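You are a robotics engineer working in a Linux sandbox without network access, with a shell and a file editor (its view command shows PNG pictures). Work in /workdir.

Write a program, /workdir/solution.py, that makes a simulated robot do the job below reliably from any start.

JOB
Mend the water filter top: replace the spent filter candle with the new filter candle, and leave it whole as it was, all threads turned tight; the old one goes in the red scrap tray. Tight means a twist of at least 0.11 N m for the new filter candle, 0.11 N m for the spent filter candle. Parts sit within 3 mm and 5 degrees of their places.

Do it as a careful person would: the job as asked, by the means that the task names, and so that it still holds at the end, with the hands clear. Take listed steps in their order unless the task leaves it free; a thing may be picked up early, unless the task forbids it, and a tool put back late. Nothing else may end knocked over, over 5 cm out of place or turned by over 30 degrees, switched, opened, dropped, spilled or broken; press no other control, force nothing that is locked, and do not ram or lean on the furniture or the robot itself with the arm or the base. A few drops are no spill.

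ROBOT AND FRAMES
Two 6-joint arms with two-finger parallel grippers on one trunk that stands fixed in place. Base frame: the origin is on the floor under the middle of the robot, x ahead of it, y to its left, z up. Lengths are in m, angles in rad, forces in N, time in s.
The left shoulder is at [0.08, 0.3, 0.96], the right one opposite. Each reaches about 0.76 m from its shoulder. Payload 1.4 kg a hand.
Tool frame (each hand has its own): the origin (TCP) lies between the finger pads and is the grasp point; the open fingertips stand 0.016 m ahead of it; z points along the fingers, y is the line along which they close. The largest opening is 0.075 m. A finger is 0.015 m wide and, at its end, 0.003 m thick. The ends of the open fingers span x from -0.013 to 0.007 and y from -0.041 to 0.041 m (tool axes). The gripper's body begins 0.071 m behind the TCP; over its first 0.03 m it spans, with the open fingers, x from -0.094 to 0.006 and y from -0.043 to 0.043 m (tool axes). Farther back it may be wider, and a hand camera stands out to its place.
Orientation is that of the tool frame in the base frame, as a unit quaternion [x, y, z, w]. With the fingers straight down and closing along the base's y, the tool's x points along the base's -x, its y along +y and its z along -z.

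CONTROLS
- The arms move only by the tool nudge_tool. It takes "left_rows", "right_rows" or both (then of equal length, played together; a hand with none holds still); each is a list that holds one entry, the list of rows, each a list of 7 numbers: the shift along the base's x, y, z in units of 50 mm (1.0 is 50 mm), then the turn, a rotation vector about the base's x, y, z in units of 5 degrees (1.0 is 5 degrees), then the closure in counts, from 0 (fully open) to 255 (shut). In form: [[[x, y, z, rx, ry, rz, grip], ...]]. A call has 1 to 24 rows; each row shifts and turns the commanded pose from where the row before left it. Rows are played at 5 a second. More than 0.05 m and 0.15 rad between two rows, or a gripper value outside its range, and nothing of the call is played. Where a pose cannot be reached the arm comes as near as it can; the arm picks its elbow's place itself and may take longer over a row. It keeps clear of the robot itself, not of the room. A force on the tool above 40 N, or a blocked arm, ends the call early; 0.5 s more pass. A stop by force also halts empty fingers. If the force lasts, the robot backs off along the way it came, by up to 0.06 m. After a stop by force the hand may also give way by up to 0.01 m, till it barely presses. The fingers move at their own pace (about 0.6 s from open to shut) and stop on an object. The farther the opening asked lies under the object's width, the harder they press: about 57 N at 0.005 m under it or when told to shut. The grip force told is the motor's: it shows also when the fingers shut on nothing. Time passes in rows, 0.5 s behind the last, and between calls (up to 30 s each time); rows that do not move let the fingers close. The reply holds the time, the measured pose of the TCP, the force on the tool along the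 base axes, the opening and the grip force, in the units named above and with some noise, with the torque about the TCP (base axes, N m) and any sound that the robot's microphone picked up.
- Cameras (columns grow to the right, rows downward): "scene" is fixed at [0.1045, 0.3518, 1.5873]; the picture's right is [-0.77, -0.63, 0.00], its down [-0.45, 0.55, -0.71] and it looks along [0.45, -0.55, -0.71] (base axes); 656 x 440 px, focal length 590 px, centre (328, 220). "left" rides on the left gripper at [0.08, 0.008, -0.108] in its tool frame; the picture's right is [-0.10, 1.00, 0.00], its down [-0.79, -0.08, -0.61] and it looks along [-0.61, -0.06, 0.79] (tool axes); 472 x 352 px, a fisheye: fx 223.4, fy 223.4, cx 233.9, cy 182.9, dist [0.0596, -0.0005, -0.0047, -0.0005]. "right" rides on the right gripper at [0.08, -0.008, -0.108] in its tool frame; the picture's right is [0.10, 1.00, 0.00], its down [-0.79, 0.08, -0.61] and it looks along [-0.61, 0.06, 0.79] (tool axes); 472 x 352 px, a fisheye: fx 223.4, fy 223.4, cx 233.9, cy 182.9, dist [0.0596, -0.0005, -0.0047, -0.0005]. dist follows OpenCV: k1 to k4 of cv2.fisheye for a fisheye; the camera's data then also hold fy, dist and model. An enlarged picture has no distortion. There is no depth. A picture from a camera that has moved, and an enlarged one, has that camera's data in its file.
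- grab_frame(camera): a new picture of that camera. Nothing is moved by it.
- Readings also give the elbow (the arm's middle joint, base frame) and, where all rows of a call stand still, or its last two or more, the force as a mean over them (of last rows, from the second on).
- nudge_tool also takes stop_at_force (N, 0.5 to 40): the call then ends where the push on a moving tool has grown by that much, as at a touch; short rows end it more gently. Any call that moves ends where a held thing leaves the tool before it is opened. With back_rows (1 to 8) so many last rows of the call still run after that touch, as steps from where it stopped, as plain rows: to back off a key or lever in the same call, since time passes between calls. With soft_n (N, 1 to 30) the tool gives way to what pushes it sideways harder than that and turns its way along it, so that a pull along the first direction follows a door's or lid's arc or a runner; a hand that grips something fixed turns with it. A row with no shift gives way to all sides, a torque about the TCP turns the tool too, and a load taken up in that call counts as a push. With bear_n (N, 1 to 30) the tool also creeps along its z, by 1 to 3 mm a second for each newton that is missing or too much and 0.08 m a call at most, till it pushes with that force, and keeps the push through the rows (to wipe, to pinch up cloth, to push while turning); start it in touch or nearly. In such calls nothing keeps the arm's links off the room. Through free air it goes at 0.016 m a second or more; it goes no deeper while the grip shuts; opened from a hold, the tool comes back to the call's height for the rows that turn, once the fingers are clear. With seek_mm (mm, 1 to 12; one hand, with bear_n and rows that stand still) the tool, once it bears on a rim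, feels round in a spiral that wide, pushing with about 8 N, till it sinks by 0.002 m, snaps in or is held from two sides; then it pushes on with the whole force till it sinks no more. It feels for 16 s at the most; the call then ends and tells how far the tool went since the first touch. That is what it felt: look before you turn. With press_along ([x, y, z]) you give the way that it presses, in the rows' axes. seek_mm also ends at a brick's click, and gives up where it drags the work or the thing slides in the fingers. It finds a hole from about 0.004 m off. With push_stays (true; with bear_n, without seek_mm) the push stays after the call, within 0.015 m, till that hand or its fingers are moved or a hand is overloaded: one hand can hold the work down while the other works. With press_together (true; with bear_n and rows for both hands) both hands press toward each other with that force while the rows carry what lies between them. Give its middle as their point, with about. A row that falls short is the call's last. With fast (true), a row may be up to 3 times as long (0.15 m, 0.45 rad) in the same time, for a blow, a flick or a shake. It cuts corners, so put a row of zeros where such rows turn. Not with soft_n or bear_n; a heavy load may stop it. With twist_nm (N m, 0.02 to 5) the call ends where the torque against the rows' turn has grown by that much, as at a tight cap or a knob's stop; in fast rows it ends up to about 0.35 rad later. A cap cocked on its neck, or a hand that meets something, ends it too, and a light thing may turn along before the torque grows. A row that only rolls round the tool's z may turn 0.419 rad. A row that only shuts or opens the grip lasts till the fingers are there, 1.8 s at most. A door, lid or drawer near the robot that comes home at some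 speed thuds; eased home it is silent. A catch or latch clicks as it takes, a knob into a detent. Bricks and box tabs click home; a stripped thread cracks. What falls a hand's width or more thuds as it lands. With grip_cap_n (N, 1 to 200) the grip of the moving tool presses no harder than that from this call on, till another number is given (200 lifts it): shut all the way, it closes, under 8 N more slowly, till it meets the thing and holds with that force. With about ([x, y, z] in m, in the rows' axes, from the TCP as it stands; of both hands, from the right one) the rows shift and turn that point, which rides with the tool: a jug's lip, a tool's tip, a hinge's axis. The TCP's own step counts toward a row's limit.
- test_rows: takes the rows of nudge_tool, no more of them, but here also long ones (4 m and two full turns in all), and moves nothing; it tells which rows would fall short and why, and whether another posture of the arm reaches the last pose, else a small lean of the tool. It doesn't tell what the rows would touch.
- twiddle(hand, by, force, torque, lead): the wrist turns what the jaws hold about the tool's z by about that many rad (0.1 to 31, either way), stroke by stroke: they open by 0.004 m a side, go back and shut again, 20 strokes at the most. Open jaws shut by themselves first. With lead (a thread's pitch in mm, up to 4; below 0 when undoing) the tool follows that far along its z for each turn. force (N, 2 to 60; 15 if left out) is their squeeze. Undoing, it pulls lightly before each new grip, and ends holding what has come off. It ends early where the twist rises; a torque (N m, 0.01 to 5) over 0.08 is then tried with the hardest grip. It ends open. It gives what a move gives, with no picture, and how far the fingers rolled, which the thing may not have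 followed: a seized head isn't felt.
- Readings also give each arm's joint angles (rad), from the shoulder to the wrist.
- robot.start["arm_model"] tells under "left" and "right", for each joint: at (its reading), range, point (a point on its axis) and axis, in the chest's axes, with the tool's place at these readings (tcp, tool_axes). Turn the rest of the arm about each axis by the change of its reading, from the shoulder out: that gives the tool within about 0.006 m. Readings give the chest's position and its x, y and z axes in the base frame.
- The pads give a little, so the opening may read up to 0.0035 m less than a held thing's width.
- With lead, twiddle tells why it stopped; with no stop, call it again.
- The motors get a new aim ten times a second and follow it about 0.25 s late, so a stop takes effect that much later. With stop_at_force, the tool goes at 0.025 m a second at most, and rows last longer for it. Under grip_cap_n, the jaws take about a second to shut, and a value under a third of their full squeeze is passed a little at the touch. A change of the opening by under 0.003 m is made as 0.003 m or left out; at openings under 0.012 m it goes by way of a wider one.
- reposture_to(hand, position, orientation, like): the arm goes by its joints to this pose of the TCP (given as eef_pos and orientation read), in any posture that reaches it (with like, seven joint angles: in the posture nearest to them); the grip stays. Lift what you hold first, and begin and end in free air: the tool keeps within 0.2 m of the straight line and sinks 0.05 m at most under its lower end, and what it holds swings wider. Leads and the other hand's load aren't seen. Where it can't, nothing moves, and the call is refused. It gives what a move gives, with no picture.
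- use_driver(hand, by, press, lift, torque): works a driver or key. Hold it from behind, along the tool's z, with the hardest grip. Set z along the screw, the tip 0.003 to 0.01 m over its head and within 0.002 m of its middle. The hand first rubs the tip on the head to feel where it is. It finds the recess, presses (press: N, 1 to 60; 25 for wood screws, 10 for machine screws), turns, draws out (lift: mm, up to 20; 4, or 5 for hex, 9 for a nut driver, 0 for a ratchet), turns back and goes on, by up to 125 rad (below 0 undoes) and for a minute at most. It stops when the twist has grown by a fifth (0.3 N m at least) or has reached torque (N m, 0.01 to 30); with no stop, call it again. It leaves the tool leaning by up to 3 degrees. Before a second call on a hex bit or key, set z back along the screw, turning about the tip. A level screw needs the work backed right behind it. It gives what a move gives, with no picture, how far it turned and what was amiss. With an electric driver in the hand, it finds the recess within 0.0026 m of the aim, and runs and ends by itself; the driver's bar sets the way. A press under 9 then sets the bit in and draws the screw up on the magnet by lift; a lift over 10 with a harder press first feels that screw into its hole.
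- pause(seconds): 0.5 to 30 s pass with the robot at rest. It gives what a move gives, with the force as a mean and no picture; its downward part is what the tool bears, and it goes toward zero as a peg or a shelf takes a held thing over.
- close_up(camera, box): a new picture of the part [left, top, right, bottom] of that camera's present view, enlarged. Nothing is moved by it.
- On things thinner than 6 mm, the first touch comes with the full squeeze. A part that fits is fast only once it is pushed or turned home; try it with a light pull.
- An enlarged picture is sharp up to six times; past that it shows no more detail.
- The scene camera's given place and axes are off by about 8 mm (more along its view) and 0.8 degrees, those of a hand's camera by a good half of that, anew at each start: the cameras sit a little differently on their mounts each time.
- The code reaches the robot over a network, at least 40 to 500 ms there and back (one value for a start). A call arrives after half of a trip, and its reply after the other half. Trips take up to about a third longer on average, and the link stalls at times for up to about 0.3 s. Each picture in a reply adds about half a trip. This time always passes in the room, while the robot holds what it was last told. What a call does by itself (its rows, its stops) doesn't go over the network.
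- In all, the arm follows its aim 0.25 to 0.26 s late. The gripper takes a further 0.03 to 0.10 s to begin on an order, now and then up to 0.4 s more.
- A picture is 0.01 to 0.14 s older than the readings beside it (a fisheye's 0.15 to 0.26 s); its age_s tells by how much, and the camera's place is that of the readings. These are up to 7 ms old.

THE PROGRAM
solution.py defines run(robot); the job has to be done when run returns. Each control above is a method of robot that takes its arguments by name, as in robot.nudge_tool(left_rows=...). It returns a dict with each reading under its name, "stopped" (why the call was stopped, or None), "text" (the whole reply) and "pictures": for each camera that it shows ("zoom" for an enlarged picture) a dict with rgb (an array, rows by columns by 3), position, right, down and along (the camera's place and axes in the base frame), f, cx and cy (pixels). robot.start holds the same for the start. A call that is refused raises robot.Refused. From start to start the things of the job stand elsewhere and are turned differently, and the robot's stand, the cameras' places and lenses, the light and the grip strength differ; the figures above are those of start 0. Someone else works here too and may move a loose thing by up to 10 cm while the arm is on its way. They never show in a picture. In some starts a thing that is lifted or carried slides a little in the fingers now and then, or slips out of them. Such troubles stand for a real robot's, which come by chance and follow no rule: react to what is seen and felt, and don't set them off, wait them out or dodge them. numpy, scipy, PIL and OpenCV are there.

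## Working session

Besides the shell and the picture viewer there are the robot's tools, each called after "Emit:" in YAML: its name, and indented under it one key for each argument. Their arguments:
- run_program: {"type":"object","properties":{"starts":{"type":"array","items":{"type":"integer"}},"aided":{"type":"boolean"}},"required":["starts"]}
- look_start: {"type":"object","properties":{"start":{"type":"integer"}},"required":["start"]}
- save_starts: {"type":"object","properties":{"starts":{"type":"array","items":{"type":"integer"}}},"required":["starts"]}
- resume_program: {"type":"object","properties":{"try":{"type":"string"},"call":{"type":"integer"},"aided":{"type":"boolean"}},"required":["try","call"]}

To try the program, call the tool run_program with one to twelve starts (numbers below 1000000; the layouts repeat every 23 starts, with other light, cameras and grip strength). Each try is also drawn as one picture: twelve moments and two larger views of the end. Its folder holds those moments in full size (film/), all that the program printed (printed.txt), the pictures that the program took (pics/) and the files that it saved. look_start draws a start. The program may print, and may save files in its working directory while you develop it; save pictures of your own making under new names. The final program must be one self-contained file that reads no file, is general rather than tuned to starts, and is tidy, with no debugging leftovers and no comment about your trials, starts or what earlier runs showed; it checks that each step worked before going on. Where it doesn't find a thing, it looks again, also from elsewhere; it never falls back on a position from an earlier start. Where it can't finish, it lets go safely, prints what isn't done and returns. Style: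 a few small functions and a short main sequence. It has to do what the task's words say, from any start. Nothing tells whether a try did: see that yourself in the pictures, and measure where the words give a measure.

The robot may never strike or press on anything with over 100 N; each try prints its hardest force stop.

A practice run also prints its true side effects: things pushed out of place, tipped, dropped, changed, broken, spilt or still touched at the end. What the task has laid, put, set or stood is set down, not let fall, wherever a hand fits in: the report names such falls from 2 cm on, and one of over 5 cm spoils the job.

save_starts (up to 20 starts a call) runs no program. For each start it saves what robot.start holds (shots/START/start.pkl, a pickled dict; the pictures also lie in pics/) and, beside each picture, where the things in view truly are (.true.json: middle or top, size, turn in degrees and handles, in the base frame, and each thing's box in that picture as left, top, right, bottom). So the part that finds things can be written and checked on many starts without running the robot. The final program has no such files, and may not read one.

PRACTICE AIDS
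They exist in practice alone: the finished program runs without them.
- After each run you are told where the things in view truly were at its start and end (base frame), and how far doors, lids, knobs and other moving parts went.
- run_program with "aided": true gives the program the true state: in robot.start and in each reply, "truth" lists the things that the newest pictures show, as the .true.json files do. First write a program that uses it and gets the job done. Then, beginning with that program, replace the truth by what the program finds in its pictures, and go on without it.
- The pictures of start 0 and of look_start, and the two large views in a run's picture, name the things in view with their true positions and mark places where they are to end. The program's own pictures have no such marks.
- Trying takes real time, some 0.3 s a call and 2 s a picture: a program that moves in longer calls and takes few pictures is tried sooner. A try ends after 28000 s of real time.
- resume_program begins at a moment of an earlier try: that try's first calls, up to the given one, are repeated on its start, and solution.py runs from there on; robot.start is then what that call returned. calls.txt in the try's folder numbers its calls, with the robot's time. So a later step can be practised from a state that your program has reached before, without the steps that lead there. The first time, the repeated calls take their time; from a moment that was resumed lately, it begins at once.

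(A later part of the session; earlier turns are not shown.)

```bash
cd /workdir; cat src/e_job.py
```

```text
# ---------------------------------------------------------------- handling

LYING, TIPPED = 94.5 * DEG, 22 * DEG  # a loose candle rests on its side, or on its stub and the edge of its foot
MIDDLE = FRESH.height / 2 * UP
ASIDE = np.array([(0, 0, 0), (2, 0, 0), (-2, 0, 0), (0, 2, 0), (0, -2, 0)]) / 1000  # tried in turn where a part sticks


def upright(arm, point, turn=0.0):
    """The pose of a standing part that faces away from the arm's shoulder."""
    return pose(point, (arm.heading(point) + turn) * UP)


def rest_height(tilt):
    return ((FRESH.corners - MIDDLE[1:]) @ [np.sin(tilt), -np.cos(tilt)]).max()


def resting(point, heading, tilt=LYING):
    """The pose of a candle that rests with its middle over a point and its dome toward the heading."""
    return pose(point + rest_height(tilt) * UP, heading * UP) @ pose(turn=(0, tilt, 0)) @ pose(-MIDDLE)


def all_round(point, *tilts):
    """The ways in which a loose candle may rest at a point; by the board's edge, either end may hang down."""
    if off_board(point) > -0.03:
        point, tilts = point - BOARD.size[2] * UP, (*tilts, *np.array([72, 83, 108]) * DEG)
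    return [resting(point, turn, tilt) for turn in np.arange(0, 360, 20) * DEG for tilt in tilts]


def stands(at):
    return at[2, 2] > 0.5


def off_board(points):
    return (abs(points[..., :2]) - BOARD.size[:2] / 2).max(-1)


def over(thing, at, places):
    """Whether a pose lies over a thing."""
    return norm(step(places[thing], at)[:2]) < 0.75 * thing.radius


def clear_height(arm):
    """The tool's height at which the hand and its load pass over the chamber."""
    return max(0.155, arm.load.seat + 0.065) + arm.load.grip[2, 3] if arm.load else SAFE


def travel(arm, goal, **options):
    """Go up, gently at first, then across and down."""
    start = arm.placed(arm.target)
    level = clear_height(arm) if norm(step(start, goal)[:2]) > 0.08 else max(start[2, 3], goal[2, 3])
    rise, fall = level - start[2, 3], level - goal[2, 3]
    up = [raised(start, rise * share) for share in (0.1, 0.3, 1)] if rise > 0.01 else []
    across = [raised(goal, fall)] if fall > 0.01 else []
    arm.move(*up, *across, goal, **options)


def opening_for(part):
    return max(part.width + 0.013, 0.05)


def close_on(arm, part, at, grip):
    """Grip a part; the fingers bring it into the plane between them."""
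    arm.move(at @ grip, pace=0.5, within=0.0013)
    arm.jaws(0)
    if abs(arm.gap() - part.width) > 0.003:
        raise Trouble(f"the fingers missed the {part.name}")
    arm.load, arm.hold = part, stepped(grip, step(grip, inv(at) @ arm.where()) * [1, 0, 1, 0, 1, 0])


def pick(arm, part, at, grip, away=0.04 * UP):
    """Stop short of a part, look where it is, and grip it."""
    arm.jaws(opening_for(part))
    for _ in range(3):
        travel(arm, stepped(at @ grip, away), within=0.003)
        seen, share = search(arm.look(), part, [at])
        if share < 0.6 * part.least:
            raise Trouble(f"the {part.name} is not where it was")
        shift = step(at, seen)[:3]
        at = stepped(at, shift) if stands(at) else seen
        if norm(shift) < 0.008:
            break
    close_on(arm, part, at, grip)
    return at


def take(arm, part, places):
    """Find a standing part and grip it, unless it is in the hand."""
    if not arm.load:
        places[part] = find(arm, part, [upright(arm, places[part][:3, 3])])
        places[part] = pick(arm, part, upright(arm, places[part][:3, 3]), part.grip)


def check_hold(arm):
    """Measure how the part sits in the fingers, along which it may have slid; returns the rest of the picture."""
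    part, view = arm.load, arm.look()
    if abs(arm.gap() - part.width) > 0.004:
        raise Trouble(f"the {part.name} has left the fingers")
    swing = 0.7 if part in (SPENT, FRESH) else 3  # a candle's outline hardly shows its lean
    guesses = [stepped(arm.carried(), slide * arm.where()[:3, 2]) for slide in (0, 0.007, 0.014)]
    at, share = clearest(refine(view, part, guess, (3, 1, 4, 0.7, swing, 0.1)) for guess in guesses)
    if share > 0.6 * part.least:
        arm.hold = inv(at) @ arm.where()
    return hide_load(view, arm)


def hover(arm, goal, height):
    travel(arm, raised(goal, height) @ arm.hold, within=0.003)
    return check_hold(arm)


def insert(arm, goal):
    """Line the held part up and lower it till it is just over its goal; tells whether it got there."""
    tool = raised(goal, 0.0015) @ arm.hold
    arm.move(raised(tool, arm.load.entry), pace=0.5, within=0.0015)
    arm.push(tool, pace=0.25)
    miss = step(tool, arm.where())
    if miss[2] < 0.008 and norm(miss[:2]) > 0.001:
        arm.move(raised(tool, max(miss[2], 0)), within=0.0012, tries=3)
    return miss[2] < 0.008


def let_go(arm, away=0.045 * UP):
    opening = opening_for(arm.load) if arm.load else min(arm.gap() + 0.013, OPEN)
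    here, arm.load = arm.where(), None
    arm.jaws(opening)
    arm.move(stepped(here, away), pace=0.6)


def set_down(arm, goal, places):
    """Lower the held part till it rests, let go and see that it stays."""
    part, tool = arm.load, goal @ arm.hold
    arm.move(raised(tool, 0.015), pace=0.5, within=0.004)
    arm.push(raised(tool, -0.001), pace=0.25, press=1)
    arm.relax()
    places[part] = arm.carried()
    let_go(arm)
    places[part], share = refine(arm.look(), part, places[part], (5, 5, 4, 3, 3, 0.1))
    if share < 0.6 * part.least:
        raise Trouble(f"the {part.name} has not stayed where it was put")


def free_spot(arm, part, places, wish):
    """The level spot nearest to the wish that has room round it and is easy to reach."""
    spots = square(50, 0.01) + [0, round(wish[1], 2), 0]
    beside = abs(spots[:, 1]) > BOARD.size[1] / 2 + part.radius + 0.012
    spots[beside, 2] = -BOARD.size[2]
    free = (beside | (abs(spots[:, 1]) < BOARD.size[1] / 2 - 0.025)) & (abs(spots[:, 0] + 0.025) < 0.12)
    free &= norm(spots[:, :2] - arm.shoulder()) > 0.27
    for thing, at in places.items():
        if thing is not part:
            free &= norm(spots[:, :2] - at[:2, 3]) > thing.radius + part.radius + 0.015
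    for spot in sorted(spots[free], key=lambda spot: norm(spot - wish)):
        if arm.room(upright(arm, spot) @ part.grip) > 0.12:
            return spot
    raise Trouble(f"there is no room for the {part.name}")


def set_aside(arm, places):
    """Stand the held part beside the chamber."""
    goal = upright(arm, free_spot(arm, arm.load, places, places[CHAMBER][:3, 3] + PARKING.get(arm.load, (0, 0.3, 0))))
    hover(arm, goal, 0.025)
    set_down(arm, goal, places)


def line_up(arm, thing, places):
    """Hold a candle over a thing and look at both; returns the point of the board under the thing's middle."""
    view = hover(arm, upright(arm, places[thing][:3, 3]), 0.1)
    at, share = search(view, thing, [places[thing]])
    if share < thing.least:
        raise Trouble(f"the {thing.name} is not where it was")
    return footprint(at)[:3, 3]


# ---------------------------------------------------------------- a lying candle

END_FOR_END = pose(0.072 * UP, (np.pi, 0, 0))
SIDE_GRIPS = [flip @ grip_at(36, lean) for flip in (END_FOR_END, pose()) for lean in (115, 107, 90, 72)]
GIVING_GRIPS = [grip_at(36, lean) for lean in (115, 107)]  # these leave the dome free for the other hand
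HAND = np.array([(x, y, -0.071) for x in np.linspace(-0.094, 0.006, 4) for y in (-0.043, 0, 0.043)]  # its body,
                + [(x, y, z) for z in (-0.035, -0.053) for x in (z - 0.003, 0.006) for y in (-0.053, 0.053)]  # fingers
                + [(x, y, -0.095) for x in (0.025, 0.05, 0.1) for y in (-0.02, 0.02)])  # and camera, from below


def clearance(tool, part, places):
    """How far the hand stays from other things and the board's surroundings; the fingers may enter the chamber."""
    points = apply(tool, HAND)
    gaps = [np.maximum(0.05 - off_board(points), points[:, 2] - 0.1)]
    for thing, at in places.items():
        if thing is not part:
            x, y, z = apply(inv(at), points).T
            side = np.where((HAND[:, 2] > -0.06) & (thing is CHAMBER and over(thing, tool, places)), -1, 1)
            gaps.append(np.maximum(side * (np.hypot(x, y) - thing.radius), z - thing.height) - 0.01)
    return np.min(gaps)


def ease(arm, tool, part, places):
    """How easily the hand comes down to a pose; below zero where it is out of reach or cramped."""
    return min(arm.room(tool, raised(tool, 0.045)), 10 * clearance(tool, part, places), 0.25)


def best_grip(arm, part, at, grips, places):
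    """The easiest of these grips on a lying candle: its ease, the candle's pose and the grip."""
    options = []
    for spin in 0, 15, -15:
        spun = at @ pose(turn=spin * DEG * UP)
        options += [(ease(arm, spun @ grip, part, places) - abs(spin) / 200, spun, grip) for grip in grips]
    return max(options, key=lambda option: option[0])


def pick_lying(arm, part, places, grips=SIDE_GRIPS):
    score, at, grip = best_grip(arm, part, places[part], grips, places)
    if score < -0.3:
        raise Trouble(f"the {part.name} lies out of reach")
    return pick(arm, part, at, grip, 0.05 * UP)


def lay_down(arm, places):
    """Lay the new candle on the board so that it is easy to pick up again."""
    spots = [free_spot(arm, FRESH, places, np.array([0, y, 0])) for y in (0.3, 0.34, 0.26)]
    goals = [resting(spot, arm.heading(spot) + turn * DEG) for spot in spots for turn in (80, -80, 95, -95)]
    goal = max(goals, key=lambda goal: min(ease(arm, goal @ arm.hold, FRESH, places),
                                           best_grip(arm, FRESH, goal, GIVING_GRIPS, places)[0]))
    arm.move(raised(arm.where(), 0.09), pace=0.6)
    arm.move(*arm.swing(raised(goal, 0.09) @ arm.hold))
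    set_down(arm, goal, places)


# ---------------------------------------------------------------- turning the candle

STROKES = 6  # half turns that the thread takes
TIGHT = 0.2  # N m over the friction: well past what is asked, where the candle has met its seat


def headings(start, end):
    return np.linspace(start, end, int(abs(end - start) / 8) + 2)[1:] * DEG


def twist(arm, axis, start, end, press):
    """Turn the held candle, pressing down so that the chamber stays; returns the torque at the end."""
    arm.push(*[upright(arm, axis, turn) @ arm.hold for turn in headings(start, end)], press=press)
    return abs(arm.read("torque")[2])


def regrip(arm, axis, start, end):
    """Open, swing back round the standing candle and grip it again."""
    part, arm.load = arm.load, None
    arm.relax()
    arm.jaws(opening_for(part))
    arm.move(*[upright(arm, axis, turn) @ part.grip for turn in headings(start, end)])
    close_on(arm, part, upright(arm, axis, end * DEG), part.grip)


def comes_off(arm, axis):
    """Pull lightly at the candle, and lift it if it feels free; set it back unless the chamber is seen to stay."""
    arm.relax()
    here, sag, chamber = arm.where(), arm.sag, pose(axis * [1, 1, 0])
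    arm.push(raised(here, 0.014), pace=0.4)
    arm.call("pause", seconds=0.5)
    if arm.read("contact_force")[2] > -4.5:
        arm.move(raised(here, 0.04), pace=0.4, within=0.003)
        view = hide_load(arm.look(), arm)
        seen, _ = clearest(search(view, CHAMBER, [raised(chamber, rise)]) for rise in (0, 0.04))
        if seen[2, 3] < 0.02:
            return True
    arm.sag = sag
    arm.push(here, pace=0.4)
    return False


# ---------------------------------------------------------------- a candle that has got away

def find_loose(arm, candle, places):
    """Look from three sides how a candle stands, leans or lies: where it was lost, then farther round."""
    for aside in (0, 0, 0), (-0.12, 0, 0), (0, 0.15, 0), (0, -0.15, 0):
        point, chamber = footprint(places[candle])[:3, 3] + aside, places[CHAMBER][:3, 3]
        views = [look_from(arm, viewpoint(arm, point + (0, y, 0.05))) for y in (-0.09, 0.09, 0)]
        guesses = [pose(chamber + candle.seat * UP)]
        for spot in point + square(3, 0.045):
            guesses += all_round(spot + 0.017 * UP * (norm(spot - chamber) < CHAMBER.radius), LYING, TIPPED)
        likely = [guess for guess in ranked(views, candle, guesses) if not other_candle(views[-1], candle, guess)]
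        at, share = clearest(reconcile(views, candle, guess) for guess in likely[:12] + guesses[:1])
        if share > 0.9 * candle.least and not other_candle(views[-1], candle, at):
            places[candle] = at
            return at
    raise Trouble(f"the {candle.name} is not to be found")


def pick_loose(arm, candle, at, places):
    """Grip a candle where the hand has most room, as usual if that will do; tells whether it is off the thread."""
    places[CHAMBER] = footprint(find(arm, CHAMBER, [places[CHAMBER]]))
    spun = [at @ pose(turn=spin * UP) for spin in np.arange(0, 360, 15) * DEG]
    grips = [candle.grip] + [grip_at(53 if stands(at) else 48, lean) for lean in range(-100, 101, 5)]
    options = [(ease(arm, at @ grip, candle, places) + 0.1 * (grip is candle.grip), at, grip)
               for at in spun for grip in grips if (at @ grip)[2, 2] < -0.85]
    score, at, grip = max(options, key=lambda option: option[0])
    if score < -0.15:
        raise Trouble(f"the {candle.name} lies out of reach")
    at = places[candle] = pick(arm, candle, at, grip, -0.06 * (at @ grip)[:3, 2])
    return not (stands(at) and over(CHAMBER, at, places)) or comes_off(arm, places[CHAMBER][:3, 3])


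def held_as_usual(arm):
    return norm(step(arm.hold, arm.load.grip)[3:]) < 15 * DEG


def carry_to(arm, point, places):
    """Set a candle down at a point, leaning as it was found and turned as is easiest."""
    at = places[arm.load]
    at = stepped(at, rest_height(np.arccos(at[2, 2])) * UP - apply(at, MIDDLE))
    goals = [pose(point, turn * UP) @ at for turn in np.arange(0, 360, 20) * DEG]
    goal = max(goals, key=lambda goal: ease(arm, goal @ arm.hold, arm.load, places))
    arm.move(raised(arm.where(), clear_height(arm) - arm.where()[2, 3]), pace=0.6)
    arm.move(*arm.swing(raised(goal, 0.15) @ arm.hold))
    set_down(arm, goal, places)


# ---------------------------------------------------------------- the steps

PARKING = {LID: (-0.14, -0.34, 0), DISH: (-0.11, -0.15, 0), CAGE: (-0.14, 0, 0)}  # wished for, from the chamber
COVERS = DISH, LID  # these can shift on the chamber's rim, so they are centred by sight
TRAY_FLOOR = 0.004 * UP
RIGHT_REACH = 0.12  # the right hand works up to this far left of the board's middle
BETWEEN_HANDS = np.array([-0.1, 0.03, 0])
MEETING = pose((0.42, 0, 0.93), (40 * DEG, 0, 0)) @ pose(turn=-75 * DEG * UP)  # the candle's pose, base frame


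def calibrate(arm, places, other):
    """Learn the camera's place on the hand, the joints' offsets and the board's place."""
    travel(other, other.home(outward=0.12))
    travel(arm, arm.home())
    if places:
        arm.errors = arm.known = np.r_[np.zeros(6), other.errors[6:]]
        arm.doubt = np.diag(np.r_[JOINT_DOUBT, 0.012, 0.012, 0.004] ** 2)
    calibrate_mount(arm, arm.look(hide=False))
    find_board(arm, arm.look())
    seen = 0
    for x, y, turn in (-0.12, 0.15, 0), (-0.06, 0.33, 60), (-0.06, 0.33, -60):
        goal = viewpoint(arm, arm.mirror * (x, y, 0), arm.mirror[1] * turn * DEG) @ pose(-0.04 * UP)
        seen += calibrate_joints(arm, look_from(arm, goal))
    if seen < 2:
        raise Trouble("the work board is not to be made out")


def survey(arm, places):
    """Find the tray, and the filter top by its lid."""
    places[TRAY] = footprint(find(arm, TRAY, [pose((0, 0.05, 0), turn * UP) for turn in np.arange(0, 180, 12) * DEG]))
    places[CHAMBER] = footprint(find(arm, LID, [pose((0, -BOARD.size[1] / 4, LID.seat))]))


def take_out(arm, places, seats, part):
    """Grip a part; the first time, note how its seat lies to the chamber, as seen from afar and from close by."""
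    if part in seats:
        return take(arm, part, places)
    seen = part.plumbed(find(arm, part, [upright(arm, places[CHAMBER][:3, 3] + part.seat * UP)]))
    if part is LID or norm(step(places[CHAMBER], seen)[:2]) > 0.006:
        places[CHAMBER] = footprint(seen)
    places[part] = pick(arm, part, upright(arm, seen[:3, 3]), part.grip)
    if norm(step(seen, places[part])[:2]) > 0.012:
        raise Trouble(f"the {part.name} has been moved")
    middle = footprint(seen) if part in COVERS else places[CHAMBER]
    seats[part] = [step(middle, at)[:3] for at in (seen, places[part])]


def lift_out(arm, places, seats, part):
    """Lift a part off its seat and stand it beside the chamber."""
    take_out(arm, places, seats, part)
    set_aside(arm, places)


def unscrew(arm, places, seats):
    """Undo the spent candle, half a turn at a time, till it comes off."""
    begun = SPENT in seats
    if not begun:
        take_out(arm, places, seats, SPENT)
        seats[FRESH] = seats[SPENT]
    elif not arm.load and pick_loose(arm, SPENT, find_loose(arm, SPENT, places), places):
        return
    axis, start, press = footprint(places[SPENT])[:3, 3] + SPENT.seat * UP, 0, 12
    for stroke in range(2 * STROKES):
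        if stroke or not begun:
            press = 12 if twist(arm, axis, start, 90, press) > TIGHT else 2
        if (begun or stroke >= STROKES) and comes_off(arm, axis):
            return arm.move(upright(arm, axis + 0.06 * UP) @ arm.hold)
        axis, start = axis + min(0.001, SPENT.seat + 0.006 - axis[2]) * UP, -90
        regrip(arm, axis, 90, -90)
    raise Trouble("the spent candle does not come off")


def scrap(arm, places):
    """Put the spent candle in the tray, and see that it is there."""
    if not arm.load and not over(TRAY, find_loose(arm, SPENT, places) @ pose(MIDDLE), places):
        pick_loose(arm, SPENT, places[SPENT], places)
    if arm.load and held_as_usual(arm):
        stand_in_tray(arm, places)
    elif arm.load:
        carry_to(arm, places[TRAY][:3, 3] + TRAY_FLOOR, places)
    places[TRAY] = footprint(find(arm, TRAY, [places[TRAY]]))
    if not over(TRAY, places[SPENT] @ pose(MIDDLE), places):
        raise Trouble("the spent candle is not in the tray")


def stand_in_tray(arm, places):
    """Set the candle down leaning as it will rest: sideways, or toward the robot where the tray is far."""
    places[TRAY] = footprint(find(arm, TRAY, [places[TRAY]]))
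    point = line_up(arm, TRAY, places) + TRAY_FLOOR
    for turn in np.arange(90, 181, 15) * DEG:
        goal = resting(point, arm.heading(point) + turn, TIPPED) @ pose(turn=-turn * UP)
        if arm.room(raised(goal, 0.05) @ arm.hold) > 0:
            break
    arm.move(raised(goal, 0.05) @ arm.hold, within=0.006)
    set_down(arm, goal, places)


def fetch(arm, places):
    """Pick up the new candle ready to hand it over; where it lies badly for that, lay it down anew first."""
    for _ in range(3):
        places[FRESH] = find(arm, FRESH, all_round(whitest_spot(arm), LYING))
        if best_grip(arm, FRESH, places[FRESH], GIVING_GRIPS, places)[0] > 0.01:
            pick_lying(arm, FRESH, places, GIVING_GRIPS)
            return arm.move(raised(arm.where(), 0.06), pace=0.6)
        pick_lying(arm, FRESH, places)
        lay_down(arm, places)
    raise Trouble("the new candle lies out of reach")


def hand_over(taker, places, giver):
    """The right hand takes the new candle by its dome, with its fingers across those of the left."""
    if not giver.load:
        fetch(giver, places)
    giver.move(*giver.swing(pose(giver.errors[6:]) @ MEETING @ giver.hold), within=0.004)
    check_hold(giver)
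    at = giver.carried() @ pose(turn=90 * DEG * UP)
    taker.move(*taker.swing(stepped(at @ FRESH.grip, 0.08 * at[:3, 2])))
    pick(taker, FRESH, at, FRESH.grip, 0.035 * at[:3, 2])
    let_go(giver, -0.07 * giver.where()[:3, 2])
    giver.move(*giver.swing(giver.home()))
    taker.move(*taker.swing(viewpoint(taker, places[CHAMBER][:3, 3] + CHAMBER.height * UP)))


def start_thread(arm, places, other):
    """Set the new candle's stub into the hole and give a quarter turn, till a pull shows that the thread has taken."""
    if FRESH in places and not (arm.load or other.load) and places[FRESH][1, 3] < RIGHT_REACH:
        travel(other, other.home())
        if not pick_loose(arm, FRESH, find_loose(arm, FRESH, places), places):
            return let_go(arm, 0.03 * UP)
    if arm.load and not held_as_usual(arm):
        carry_to(arm, free_spot(arm, FRESH, places, BETWEEN_HANDS), places)
        if stands(places[FRESH]):
            raise Trouble("the new candle has to be gripped anew")
        travel(arm, arm.home(outward=0.12))
    if not arm.load:
        hand_over(arm, places, other)
    places[CHAMBER] = footprint(find(arm, CHAMBER, [places[CHAMBER]]))
    for aside in ASIDE:
        seat = line_up(arm, CHAMBER, places) + FRESH.seat * UP
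        axis = seat + aside + 0.006 * UP
        if insert(arm, upright(arm, axis)):
            twist(arm, axis, 0, -90, press=5)
            if not comes_off(arm, seat):
                places[FRESH] = upright(arm, axis)
                return let_go(arm, 0.03 * UP)
    raise Trouble("the thread of the new candle does not take")


def tighten(arm, places, strokes):
    """Screw the candle down, the last of it in small steps, till the torque has grown and stays so.

    `strokes` counts the half turns, also across attempts.
    """
    take(arm, FRESH, places)
    axis, start, torques = footprint(places[FRESH])[:3, 3] + (FRESH.seat + 0.005) * UP, 0, []
    for stroke in strokes:
        size, press = (start + 90, 5) if stroke < STROKES - 1 else (3, 10)
        for end in range(start - size, -91, -size):
            torques.append(twist(arm, axis, end + size, end, press))
            tight = min(np.median(torques), 0.08) + TIGHT
            if torques[-1] > tight and twist(arm, axis, end, end - 1, press=10) > tight:
                arm.relax()
                return let_go(arm, 0.03 * UP)
        axis, start = axis - min(0.001, axis[2] - FRESH.seat) * UP, 90
        regrip(arm, axis, -90, 90)
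    raise Trouble("the new candle does not get tight")


def follow_chamber(arm, places, seats, top):
    """Look where the chamber stands now, by the part that is uppermost in it; a loose part counts for less."""
    expected = upright(arm, places[CHAMBER][:3, 3] + seats[top][0])
    places[top] = top.plumbed(find(arm, top, [expected]))
    shift, sight = step(expected, places[top])[:3], step(arm.where() @ arm.mount, raised(places[top], top.height))[:3]
    shift -= sight * shift[2] / sight[2]  # along the line of sight to the known height
    weight = 1 if norm(shift) > 0.004 else {FRESH: 1, CAGE: 0.5, DISH: 0}[top]
    places[CHAMBER] = stepped(places[CHAMBER], weight * shift)


def seat_part(arm, places, goal):
    if not any(insert(arm, stepped(goal, aside)) for aside in ASIDE):
        raise Trouble(f"the {arm.load.name} does not go down")
    places[arm.load] = arm.carried()
    let_go(arm)


def put_back(arm, places, seats, part, below):
    """Bring a part back over the one below it, and shift it till it sits in the middle."""
    if arm.load or over(CHAMBER, places[part], places):
        lift_out(arm, places, seats, part)
    follow_chamber(arm, places, seats, below)
    take(arm, part, places)
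    seat, goal = (upright(arm, places[CHAMBER][:3, 3] + offset) for offset in seats[part])
    hover(arm, goal, max(0.04, 0.1 - part.seat))
    for leeway in np.linspace(0.0012, 0.0024, 7) if part in COVERS else (0.004, 0.005):
        if not arm.load:
            pick(arm, part, upright(arm, places[part][:3, 3]), part.grip)
        seat_part(arm, places, goal)
        places[part] = find(arm, part, [seat])
        miss = step(part.plumbed(places[part]), seat)
        if norm(miss[:2]) < leeway and abs(miss[2]) < 0.005 and norm(places[part][:2, 2]) < 4.5 * DEG:
            return
        goal[:2, 3] += 0.7 * np.clip(miss[:2], -0.005, 0.005)
    raise Trouble(f"the {part.name} does not sit right")


def back_off(arm, places):
    """After a failed step: lift a part that is under way, and let go of anything else."""
    part, arm.sag, arm.friction = arm.load, np.zeros(6), FRICTION  # what was learnt against an obstacle is void
    under_way = part and norm(step(places[part], arm.carried())[:3]) > 0.012
    if under_way and abs(arm.gap() - part.width) < 0.004:
        return arm.move(raised(arm.where(), 0.03), pace=0.5)
    if under_way:
        at = footprint(arm.carried())
        places[part] = raised(places[CHAMBER], part.seat) if over(CHAMBER, at, places) else at
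    if part or arm.grip == 255:
        let_go(arm)


def attempt(task, arms, places):
    for tries_left in reversed(range(5)):
        try:
            return task()
        except Trouble as trouble:
            print(trouble)
            for arm in arms:
                with suppress(Trouble):
                    back_off(arm, places)
            if not tries_left:
                raise


def withdraw(arm, places):
    """Set down what the hand still holds, and take the hand away."""
    try:
        if arm.load:
            (lay_down if arm.side == "left" else set_aside)(arm, places)
        travel(arm, arm.home())
    except Trouble as trouble:
        print(f"The {arm.side} hand is not clear: {trouble}")


def run(robot):
    readings, places, seats = dict(robot.start), {}, {}
    right, left = arms = Arm(robot, "right", readings), Arm(robot, "left", readings)
    steps = [
        ("set up the right arm", calibrate, right, left),
        ("find the filter top", survey, right),
        ("take off the lid", lift_out, right, seats, LID),
        ("take out the dish", lift_out, right, seats, DISH),
        ("take out the cage", lift_out, right, seats, CAGE),
        ("unscrew the spent candle", unscrew, right, seats),
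        ("put it in the scrap tray", scrap, right),
        ("set up the left arm", calibrate, left, right),
        ("fit the new candle", start_thread, right, left),
        ("screw it tight", tighten, right, iter(range(2 * STROKES))),
        ("put back the cage", put_back, right, seats, CAGE, FRESH),
        ("put back the dish", put_back, right, seats, DISH, CAGE),
        ("put back the lid", put_back, right, seats, LID, DISH),
    ]
    try:
        while steps:
            _, task, arm, *more = steps[0]
            attempt(lambda: task(arm, places, *more), arms, places)
            del steps[0]
    except Trouble as trouble:
        print(f"Stopped: {trouble}. Not done:", "; ".join(name for name, *_ in steps))
    for arm in arms:
        withdraw(arm, places)
```

```bash
cd /workdir; ls runs | tail -15; cat runs/031_start319/printed.txt | tail -30; echo; tail -60 runs/031_start319/dev.txt | cut -c1-260
```

```text
030_start209
030_start212
030_start219
031_start276
031_start279
031_start280
031_start282
031_start285
031_start288
031_start296
031_start302
031_start303
031_start305
031_start311
031_start319
stopped in row 6 (left hand): the held thing left the tool; the commanded pose is now the measured one
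the new candle is not to be found
the new candle is not to be found
the new candle is not to be found
the new candle is not to be found
Stopped: the new candle is not to be found. Not done: fit the new candle; screw it tight; put back the cage; put back the dish; put back the lid
calls 435 pictures 86 time 1086.5 real 2563

432 1052 start_thread.find_loose.clearest.reconcile SEE new can 0.47 [-66.  125.7  43.8] tilt az-119 el-1 T[-62. 123.  34.] y-132 t175 
432 1052 start_thread.find_loose.clearest.reconcile SEE new can 0.48 [-65.6 124.7  42.4] tilt az-117 el-2 T[-62. 123.  34.] y-132 t175 
432 1052 start_thread.find_loose.clearest.reconcile SEE new can 0.35 [-67.5 125.   44.8] tilt az-120 el-0 T[-62. 123.  34.] y-132 t175 
432 1052 start_thread.find_loose.clearest.reconcile SEE new can 0.50 [-65.7 126.1  43.5] tilt az-119 el-1 T[-62. 123.  34.] y-132 t175 
432 1052 start_thread.find_loose.clearest.reconcile SEE new can 0.33 [-187.4   59.5   21.3] tilt az-164 el-14 T[-62. 123.  34.] y-132 t175 
432 1052 start_thread.find_loose.clearest.reconcile SEE new can 0.38 [-186.4   57.    22.2] tilt az-156 el-12 T[-62. 123.  34.] y-132 t175 
432 1052 start_thread.find_loose.clearest.reconcile SEE new can 0.41 [-186.9   61.5   21.1] tilt az-161 el-12 T[-62. 123.  34.] y-132 t175 
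432 1052 start_thread.find_loose.clearest.reconcile SEE new can 0.34 [-185.8   56.5   25. ] tilt az-156 el-3 T[-62. 123.  34.] y-132 t175 
432 1052 start_thread.find_loose.clearest.reconcile SEE new can 0.28 [-184.4   55.    25.7] tilt az-151 el-1 T[-62. 123.  34.] y-132 t175 
432 1052 start_thread.find_loose.clearest.reconcile SEE new can 0.30 [-185.9   58.1   26.3] tilt az-155 el1 T[-62. 123.  34.] y-132 t175 
432 1052 start_thread.find_loose.clearest.reconcile SEE new can 0.36 [-186.6   57.    25.9] tilt az-155 el1 T[-62. 123.  34.] y-132 t175 
432 1052 start_thread.find_loose.clearest.reconcile SEE new can 0.27 [-185.3   57.1   26.5] tilt az-154 el1 T[-62. 123.  34.] y-132 t175 
432 1052 start_thread.find_loose.clearest.reconcile SEE new can 0.33 [-185.7   58.4   26.8] tilt az-155 el1 T[-62. 123.  34.] y-132 t175 
432 1052 start_thread.find_loose.clearest.reconcile SEE new can 0.39 [-58.  125.7  30.7] tilt az-103 el-2 T[-62. 123.  34.] y-132 t175 
432 1052 start_thread.find_loose.clearest.reconcile SEE new can 0.36 [-61.3 128.2  36.6] tilt az-107 el1 T[-62. 123.  34.] y-132 t175 
432 1052 start_thread.find_loose.clearest.reconcile SEE new can 0.53 [-65.1 129.8  39.5] tilt az-116 el1 T[-62. 123.  34.] y-132 t175 
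432 1052 start_thread.find_loose.clearest.reconcile SEE new can 0.59 [-64.6 127.3  38.3] tilt az-114 el-4 T[-62. 123.  34.] y-132 t175 
432 1052 start_thread.find_loose.clearest.reconcile SEE new can 0.43 [-67.4 126.9  44. ] tilt az-122 el1 T[-62. 123.  34.] y-132 t175 
432 1052 start_thread.find_loose.clearest.reconcile SEE new can 0.51 [-65.3 127.1  42.4] tilt az-120 el-2 T[-62. 123.  34.] y-132 t175 
432 1052 start_thread.find_loose.clearest.reconcile SEE new can 0.47 [-65.  126.1  41. ] tilt az-117 el-3 T[-62. 123.  34.] y-132 t175 
432 1052 start_thread.find_loose.clearest.reconcile SEE new can 0.41 [-66.9 127.3  43.5] tilt az-122 el-2 T[-62. 123.  34.] y-132 t175 
432 1052 start_thread.find_loose.clearest.reconcile SEE new can 0.50 [-65.1 127.3  42.2] tilt az-120 el-2 T[-62. 123.  34.] y-132 t175 
432 1052 start_thread.find_loose.clearest.reconcile SEE new can 0.42 [-66.5 124.1  36.3] tilt [-13.4  -5.9] T[-62. 123.  34.] y-132 t175 
432 1052 start_thread.find_loose.clearest.reconcile SEE new can 0.39 [-68.2 127.4  38.9] tilt [-7.7 -1.2] T[-62. 123.  34.] y-132 t175 
432 1052 start_thread.find_loose.clearest.reconcile SEE new can 0.53 [-67.5 124.4  40.3] tilt [-0.4 -4.1] T[-62. 123.  34.] y-132 t175 
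432 1052 start_thread.find_loose.clearest.reconcile SEE new can 0.57 [-67.1 121.6  38.5] tilt [ 4.  -2.4] T[-62. 123.  34.] y-132 t175 
432 1052 start_thread.find_loose.clearest.reconcile SEE new can 0.48 [-69.7 124.7  41.4] tilt [5.2 0.3] T[-62. 123.  34.] y-132 t175 
432 1052 start_thread.find_loose.clearest.reconcile SEE new can 0.53 [-68.1 122.4  41.4] tilt [6.8 1. ] T[-62. 123.  34.] y-132 t175 
432 1052 start_thread.find_loose.clearest.reconcile SEE new can 0.62 [-67.5 120.7  39.7] tilt [6.5 0.9] T[-62. 123.  34.] y-132 t175 
432 1052 start_thread.find_loose.clearest.reconcile SEE new can 0.47 [-69.4 123.3  41.9] tilt [6.8 1.4] T[-62. 123.  34.] y-132 t175 
432 1052 start_thread.find_loose.clearest.reconcile SEE new can 0.53 [-68.2 122.3  41.5] tilt [6.7 1.4] T[-62. 123.  34.] y-132 t175 
432 1052 start_thread.find_loose.clearest.reconcile SEE new can 0.29 [-79.9  21.9  36.5] tilt [-17.5  -7.5] T[-62. 123.  34.] y-132 t175 
432 1052 start_thread.find_loose.clearest.reconcile SEE new can 0.34 [-79.8  21.   35.6] tilt [-21.3  -7. ] T[-62. 123.  34.] y-132 t175 
432 1052 start_thread.find_loose.clearest.reconcile SEE new can 0.45 [-77.7  18.7  33.8] tilt [-22.4  -8.6] T[-62. 123.  34.] y-132 t175 
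432 1052 start_thread.find_loose.clearest.reconcile SEE new can 0.39 [-78.5  22.2  35. ] tilt [-24.   -3.5] T[-62. 123.  34.] y-132 t175 
432 1052 start_thread.find_loose.clearest.reconcile SEE new can 0.38 [-79.9  21.5  34.4] tilt [-24.9  -1.1] T[-62. 123.  34.] y-132 t175 
432 1052 start_thread.find_loose.clearest.reconcile SEE new can 0.38 [-77.9  19.9  32.5] tilt az-167 el63 T[-62. 123.  34.] y-132 t175 
432 1052 start_thread.find_loose.clearest.reconcile SEE new can 0.30 [-77.7  20.6  33.3] tilt az-169 el63 T[-62. 123.  34.] y-132 t175 
432 1052 start_thread.find_loose.clearest.reconcile SEE new can 0.27 [-77.4  18.9  32.3] tilt [-24.2  -5.4] T[-62. 123.  34.] y-132 t175 
432 1052 start_thread.find_loose.clearest.reconcile SEE new can 0.38 [-77.6  19.9  31.9] tilt az-167 el63 T[-62. 123.  34.] y-132 t175 
432 1052 start_thread.find_loose.clearest.reconcile SEE new can 0.28 [-149.6   84.3   19.5] tilt az81 el12 T[-62. 123.  34.] y-132 t175 
432 1052 start_thread.find_loose.clearest.reconcile SEE new can 0.39 [-149.9   88.3   20.5] tilt az87 el16 T[-62. 123.  34.] y-132 t175 
432 1052 start_thread.find_loose.clearest.reconcile SEE new can 0.38 [-149.3   85.3   16.2] tilt az84 el16 T[-62. 123.  34.] y-132 t175 
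432 1052 start_thread.find_loose.clearest.reconcile SEE new can 0.33 [-149.4   87.6   19.5] tilt az82 el18 T[-62. 123.  34.] y-132 t175 
432 1052 start_thread.find_loose.clearest.reconcile SEE new can 0.30 [-149.8   89.6   18.9] tilt az87 el18 T[-62. 123.  34.] y-132 t175 
432 1052 start_thread.find_loose.clearest.reconcile SEE new can 0.38 [-149.3   86.7   13.9] tilt az84 el16 T[-62. 123.  34.] y-132 t175 
432 1052 start_thread.find_loose.clearest.reconcile SEE new can 0.24 [-148.5   86.4   13.7] tilt az84 el16 T[-62. 123.  34.] y-132 t175 
432 1052 start_thread.find_loose.clearest.reconcile SEE new can 0.31 [-149.8   87.5   14. ] tilt az85 el17 T[-62. 123.  34.] y-132 t175 
432 1052 start_thread.find_loose.clearest.reconcile SEE new can 0.39 [-149.4   86.8   13.7] tilt az84 el16 T[-62. 123.  34.] y-132 t175 
432 1052 start_thread.find_loose.clearest.reconcile SEE new can 0.44 [  -6.5 -194.5   47.1] tilt [-2.3 -4.2] T[-62. 123.  34.] y-132 t175 T[  -1. -195.   61.] y-86 t0
432 1052 start_thread.find_loose.clearest.reconcile SEE new can 0.20 [  -7.5 -193.9   46. ] tilt [-1.9 -3.6] T[-62. 123.  34.] y-132 t175 T[  -1. -195.   61.] y-86 t0
432 1052 start_thread.find_loose.clearest.reconcile SEE new can 0.28 [  -5.2 -192.7   46.2] tilt [ 2.6 -4.1] T[-62. 123.  34.] y-132 t175 T[  -1. -195.   61.] y-86 t0
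432 1052 start_thread.find_loose.clearest.reconcile SEE new can 0.54 [  -9.3 -191.9   48.1] tilt [ 1.2 -0.8] T[-62. 123.  34.] y-132 t175 T[  -1. -195.   61.] y-86 t0
432 1052 start_thread.find_loose.clearest.reconcile SEE new can 0.33 [  -5.9 -188.5   48.1] tilt [4.8 3.4] T[-62. 123.  34.] y-132 t175 T[  -1. -195.   61.] y-86 t0
432 1052 start_thread.find_loose.clearest.reconcile SEE new can 0.38 [  -5.3 -186.3   47.3] tilt [7.5 8.4] T[-62. 123.  34.] y-132 t175 T[  -1. -195.   61.] y-86 t0
432 1052 start_thread.find_loose.clearest.reconcile SEE new can 0.40 [  -5.9 -187.6   46.8] tilt [7.2 9.9] T[-62. 123.  34.] y-132 t175 T[  -1. -195.   61.] y-86 t0
432 1052 start_thread.find_loose.clearest.reconcile SEE new can 0.29 [  -4.1 -186.5   47.9] tilt [8.  8.2] T[-62. 123.  34.] y-132 t175 T[  -1. -195.   61.] y-86 t0
432 1052 start_thread.find_loose.clearest.reconcile SEE new can 0.36 [  -5.4 -186.3   47.2] tilt [7.7 8.6] T[-62. 123.  34.] y-132 t175 T[  -1. -195.   61.] y-86 t0
432 1052  BACK right the new candle is not to be found
432 1052  BACK left the new candle is not to be found
```

```bash
cd /workdir; cat dev/mk.sh; cat dev/rec2.py; cat dev/inj2.py; cat dev/lib.py; ls dev
```

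```text
cd /workdir; cat src/[a-e]_*.py ${1:+dev/$1.py} > solution.py; python3 -m py_compile solution.py; wc -l solution.py


# ---- development recorder
import pickle as _pk, time as _tm, sys as _sys, traceback as _tb
np.set_printoptions(precision=1, suppress=True, linewidth=220)
_NAMES={'lid':'chamber lid','strainer dish':'strainer dish','candle cage':'candle cage','spent candle':'spent filter candle','new candle':'new filter candle','chamber':'filter chamber','scrap tray':'scrap tray'}
class Rec:
    def __init__(s, robot):
        s._r=robot; s.start=robot.start; s.Refused=robot.Refused; s.log=[('start',{},robot.start,0)]; s.truth={}; s.t0=_tm.time(); s._note(robot.start); s.views=[]; s.fits=[]; s.out=open('dev.txt','w'); s.rd=dict(robot.start); s.snaps=[]
    def _note(s,rep):
        for t in rep.get('truth') or []: s.truth[t['name']]=t
    def __getattr__(s,name):
        def call(**kw):
            rep=getattr(s._r,name)(**kw); s._note(rep); s.rd.update(rep); s.log.append((name,kw,rep,_tm.time()-s.t0))
            snd=[l for l in rep.get('text','').split('\n') if 'sound' in l or 'heard' in l or 'microphone' in l]
            if rep.get('stopped') or snd: s.say('!!',rep.get('stopped'),snd)
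            return rep
        return call
    def say(s,*a):
        st=[f.name for f in _tb.extract_stack()[:-1] if f.name in _TASKS]
        print(len(s.log)-1,'%.0f'%s.rd['time_s'],'.'.join(st),*a,file=s.out,flush=True)
    def true(s,thing):
        t=s.truth.get(_NAMES.get(thing.name)); b=s.truth.get('filter work board')
        if not t or not b or 'centre' not in t: return ''
        return 'T%s y%d t%d'%((np.array(t['centre'])-b['centre']+[0,0,.001])*1000,t['yaw'],t['tilt'])
_TASKS=[k for k,v in list(globals().items()) if callable(v) and getattr(v,'__module__','')==__name__ and k not in('attempt','run','look_from','search','refine','fit','Rec')]
_run=run
def run(robot):
    rec=Rec(robot); G=globals(); state={'depth':0}
    def wrap(name,after,owner=None):
        old=getattr(owner,name) if owner else G[name]
        def new(*a,**k):
            state['depth']+=name=='search'
            try: r=old(*a,**k)
            finally: state['depth']-=name=='search'
            after(r,*a,**k); return r
        new.__name__=name
        setattr(owner,name,new) if owner else G.__setitem__(name,new)
    def looked(v,arm,**k):
        v.index=len(rec.log)-1; rec.views.append((v.index,'.'.join(f.name for f in _tb.extract_stack() if f.name in _TASKS),arm.side,v.camera,arm.mount,arm.gap()))
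    def fitted(r,view,thing,guess,*a,**k):
        if state['depth']: return
        T,s=r; rec.fits.append((view.index,thing.name,T,s,guess if isinstance(guess,np.ndarray) else guess[0],np.packbits(view.usable),dict(rec.truth.get(_NAMES.get(thing.name)) or {})))
        c=apply(T,thing.height/2*UP)*1000; z=T[:3,2]
        rec.say('SEE',thing.name[:7],'%.2f'%s,c,'tilt',z[:2]/DEG if z[2]>.9 else 'az%.0f el%.0f'%(np.arctan2(z[1],z[0])/DEG,np.arcsin(z[2])/DEG),rec.true(thing),rec.true(CHAMBER) if thing not in(CHAMBER,TRAY) and abs(c[1]+200)<60 else '')
    def st(a): return 'at',a.where()[:3,3]*1000,'miss',step(a.where(),a.placed(a.target))[:3]*1000,'e',(a.target-a.joints())/DEG,'F',a.read('contact_force'),'Tz',a.read('torque')[2],'g%.1f'%(a.gap()*1000)
    wrap('look',looked,Arm); wrap('refine',fitted); wrap('search',fitted)
    def pushed(r,a,*g,**k):
        if _sys._getframe(2).f_code.co_name not in('move','relax'): rec.say('PUSH',k.get('press',''),*st(a))
    wrap('push',pushed,Arm)
    def moved(r,a,*g,**k):
        m=step(a.where(),g[-1])
        if norm(m[:3])>max(min(k.get('within',1),.012),.002) or norm(m[3:])>3*DEG: rec.say('MOVE short',m[:3]*1000,m[3:]/DEG,'room %.2f'%a.room(g[-1]),*st(a))
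    wrap('move',moved,Arm)
    wrap('close_on',lambda r,a,p,at,g: rec.say('GRIP',*st(a),'off',step(g,a.hold)[:3]*1000))
    wrap('calibrate_joints',lambda r,a,v: rec.say(a.side,r,a.errors[:6]/DEG,a.errors[6:]*1000))
    wrap('calibrate_mount',lambda r,a,v: rec.say(a.side,r,a.mount[:3,3]*1000))
    wrap('relax',lambda r,a: rec.say('RELAX',a.where()[:3,3]*1000,rec.true(a.load) if a.load else ''),Arm)
    wrap('comes_off',lambda r,a,x: rec.say('OFF',r,*st(a),rec.true(CHAMBER)))
    wrap('insert',lambda r,a,g: rec.say('INS',r,a.carried()[:3,3]*1000,'goal',g[:3,3]*1000,rec.true(a.load),rec.true(CHAMBER),'F',a.read('contact_force')))
    wrap('back_off',lambda r,a,p: rec.say('BACK',a.side,_sys.exc_info()[1]))
    try: _run(rec)
    finally:
        print('calls',len(rec.log),'pictures',len(rec.views),'time',rec.rd['time_s'],'real %.0f'%(_tm.time()-rec.t0))
        _pk.dump(rec.log,open('log.pkl','wb')); _pk.dump({'views':rec.views,'fits':rec.fits},open('extra.pkl','wb'))

# ---- injected drops of a candle: (task, part, offset from the chamber's middle, height of the foot)
_TRAYS=[(.532,-.123),(.516,.066),(.426,.114),(.502,-.084),(.547,-.108),(.41,.018),(.596,-.148),(.431,-.011),(.493,-.172),(.477,.004),(.421,.029),(.417,.002)]
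_PLAN=[
 ('stand_in_tray',SPENT,(.03,.015),.14),
 ('stand_in_tray',SPENT,(-.01,.03),.15),
 ('stand_in_tray',SPENT,(-.01,.05),.15),
 ('stand_in_tray',SPENT,(-.02,.08),.15),
 ('stand_in_tray',SPENT,(-.03,.13),.15),
 ('stand_in_tray',SPENT,(.008,-.004),.09),
 ('line_up',FRESH,(-.035,-.01),.13),
 ('line_up',FRESH,(-.03,.02),.15),
 ('line_up',FRESH,(-.02,.05),.15),
 ('line_up',FRESH,(-.05,.07),.15),
 ('line_up',FRESH,(-.02,.11),.16),
 ('line_up',FRESH,(.018,-.02),.12),
]
_run2=run
def run(robot):
    G=globals()
    t=[x.get('top') or x['centre'] for x in robot.start['truth'] if 'scrap tray' in x['name']][0][:2]
    task,part,off,h=_PLAN[int(np.argmin(norm(np.array(_TRAYS)-t)))]; old=G[task]; oscrap=G['scrap']; otight=G['tighten']
    def drop(a,*r):
        if a.load is not part: return old(a,*r)
        G[task]=old; places=r[-1]; c=places[CHAMBER][:3,3]
        a.move(upright(a,a.carried()[:3,3]*[1,1,0]+(.15 if norm(a.carried()[:2,3]-c[:2])+norm(np.array(off))>.025 else h)*UP)@a.hold)
        a.move(upright(a,c+[*off,h])@a.hold,within=.002); a.robot.say('INJECT',part.name,a.carried()[:3,3]*1000); print('inject',part.name,off,h)
        a.jaws(part.width+.004); a.robot.pause(seconds=1); a.robot.say('FELL',a.robot.true(part))
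        g=a.gap; a.gap=lambda:0.0; ob=G['back_off']
        def bo(arm,places):
            ob(arm,places)
            if arm is a: del a.gap; G['back_off']=ob
        G['back_off']=bo
        raise Trouble('injected slip')
    G[task]=drop
    class Done(BaseException): pass
    def stop(*a): raise Done
    if part is SPENT:
        def s2(*a): oscrap(*a); raise Done
        G['scrap']=s2
    else: G['tighten']=stop
    try: _run2(robot)
    except Done: print('recovered')
import sys,pickle,glob,json,time
for f in sorted(glob.glob('/workdir/src/[a-d]_*.py')): exec(compile(open(f).read(),f,'exec'))
sys.path.insert(0,'/workdir/dev'); from cam import grid
np.set_printoptions(precision=4,suppress=True,linewidth=200)
class Pin(View):
    def __init__(s,p,camera):
        View.__init__(s,dict(p,dist=[0,0,0,0]),camera); s.lens=np.tan; s.usable[2:-2,2:-2]=1
class FakeArm:
    def __init__(s,m,g): s.mount=m; s.gap=lambda:g
def frame(p): T=np.eye(4); T[:3,:3]=np.transpose([p['right'],p['down'],p['along']]); T[:3,3]=p['position']; return T
def views(run):
    log=pickle.load(open(run+'/log.pkl','rb')); ex=pickle.load(open(run+'/extra.pkl','rb')); out={}; last={}
    for i,tag,side,C,m,g in ex['views']:
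        p=list(log[i][2]['pictures'].values())[0]
        if side.startswith('zoom'):
            s=side[4:]; st=log[0][2] if 'left' in log[0][2]['pictures'] else pickle.load(open('/workdir/shots/'+run.split('start')[1]+'/start.pkl','rb')); full=st['pictures'][s]
            rd={}
            for e in log[:i]: rd.update(e[2])
            def rp(r): return pose(r[s+'_eef_pos'],Rotation.from_quat(r[s+'_orientation']).as_rotvec())
            told=rp(rd)@inv(rp(st))@frame(full)
            v=Pin(p,C@inv(told)@frame(p) if told is not None else C)
        else: v=hide_hand(View(p,C),FakeArm(m,g))
        v.tag=f'{i} {tag} {side}'; v.mount=m; out[i]=v
    return out
def show(v,items,scale=2,crop=True,size=472):
    im=cv2.resize(v.rgb,None,fx=scale,fy=scale,interpolation=cv2.INTER_CUBIC); P=[]
    for part,T in items:
        S=inv(v.camera)@T; s=part.outline(inv(S)[:3,3]); px,ac=v.across(apply(S,s[:,:3]),s[:,3:6]@S[:3,:3].T); f,g=v.edges(px,ac,s[:,6:],2)
        ok=g&(norm(f-px)<1); se=v.sees(px)
        for p,o,e in zip(px,ok,se):
            if e: cv2.circle(im,tuple(((p+.5)*scale*16-8).astype(int)),12,(0,255,0) if o else (255,0,255),-1,cv2.LINE_AA,4); P.append(p)
    if crop and P:
        P=np.array(P)*scale; c=(P.min(0)+P.max(0))/2; h=max((P.max(0)-P.min(0)).max()/2+15,40); k=size/(2*h)
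        im=cv2.warpAffine(im,np.array([[k,0,size/2-k*c[0]],[0,k,size/2-k*c[1]]]),(size,size),flags=cv2.INTER_LINEAR)
    cv2.putText(im,v.tag,(3,14),0,.5,(255,255,0)); return im
bl.py
bundle.py
cam.py
cm.py
d.sh
dr.py
dr2.py
e1.py
e2.py
e3.py
e4.py
e5.py
e6.py
e7.py
e8.py
ev.py
fv.py
ho.py
ih.py
inj.py
inj0.py
inj1.py
inj2.py
jm.py
jm2.py
jm3.py
jm4.py
jm5.py
kin.py
lg.py
lib.py
ma.sh
mg.py
mk.sh
mock.py
mock0.py
model0.py
o1.py
o2.py
o3.py
o4.py
o5.py
o6.py
o7.py
o8.py
off.py
p1.py
p2.py
p3.py
p4.py
pl.py
pp.py
reach.py
rec.py
rec2.py
s1.py
shape.py
slip.py
stiff.py
sum.py
sv.py
t1.py
t2.py
tm.py
tq.py
tq2.py
tr.py
vp.py
w1.py
w2.py
w3.py
w4.py
xlib.py
yaw.py
```

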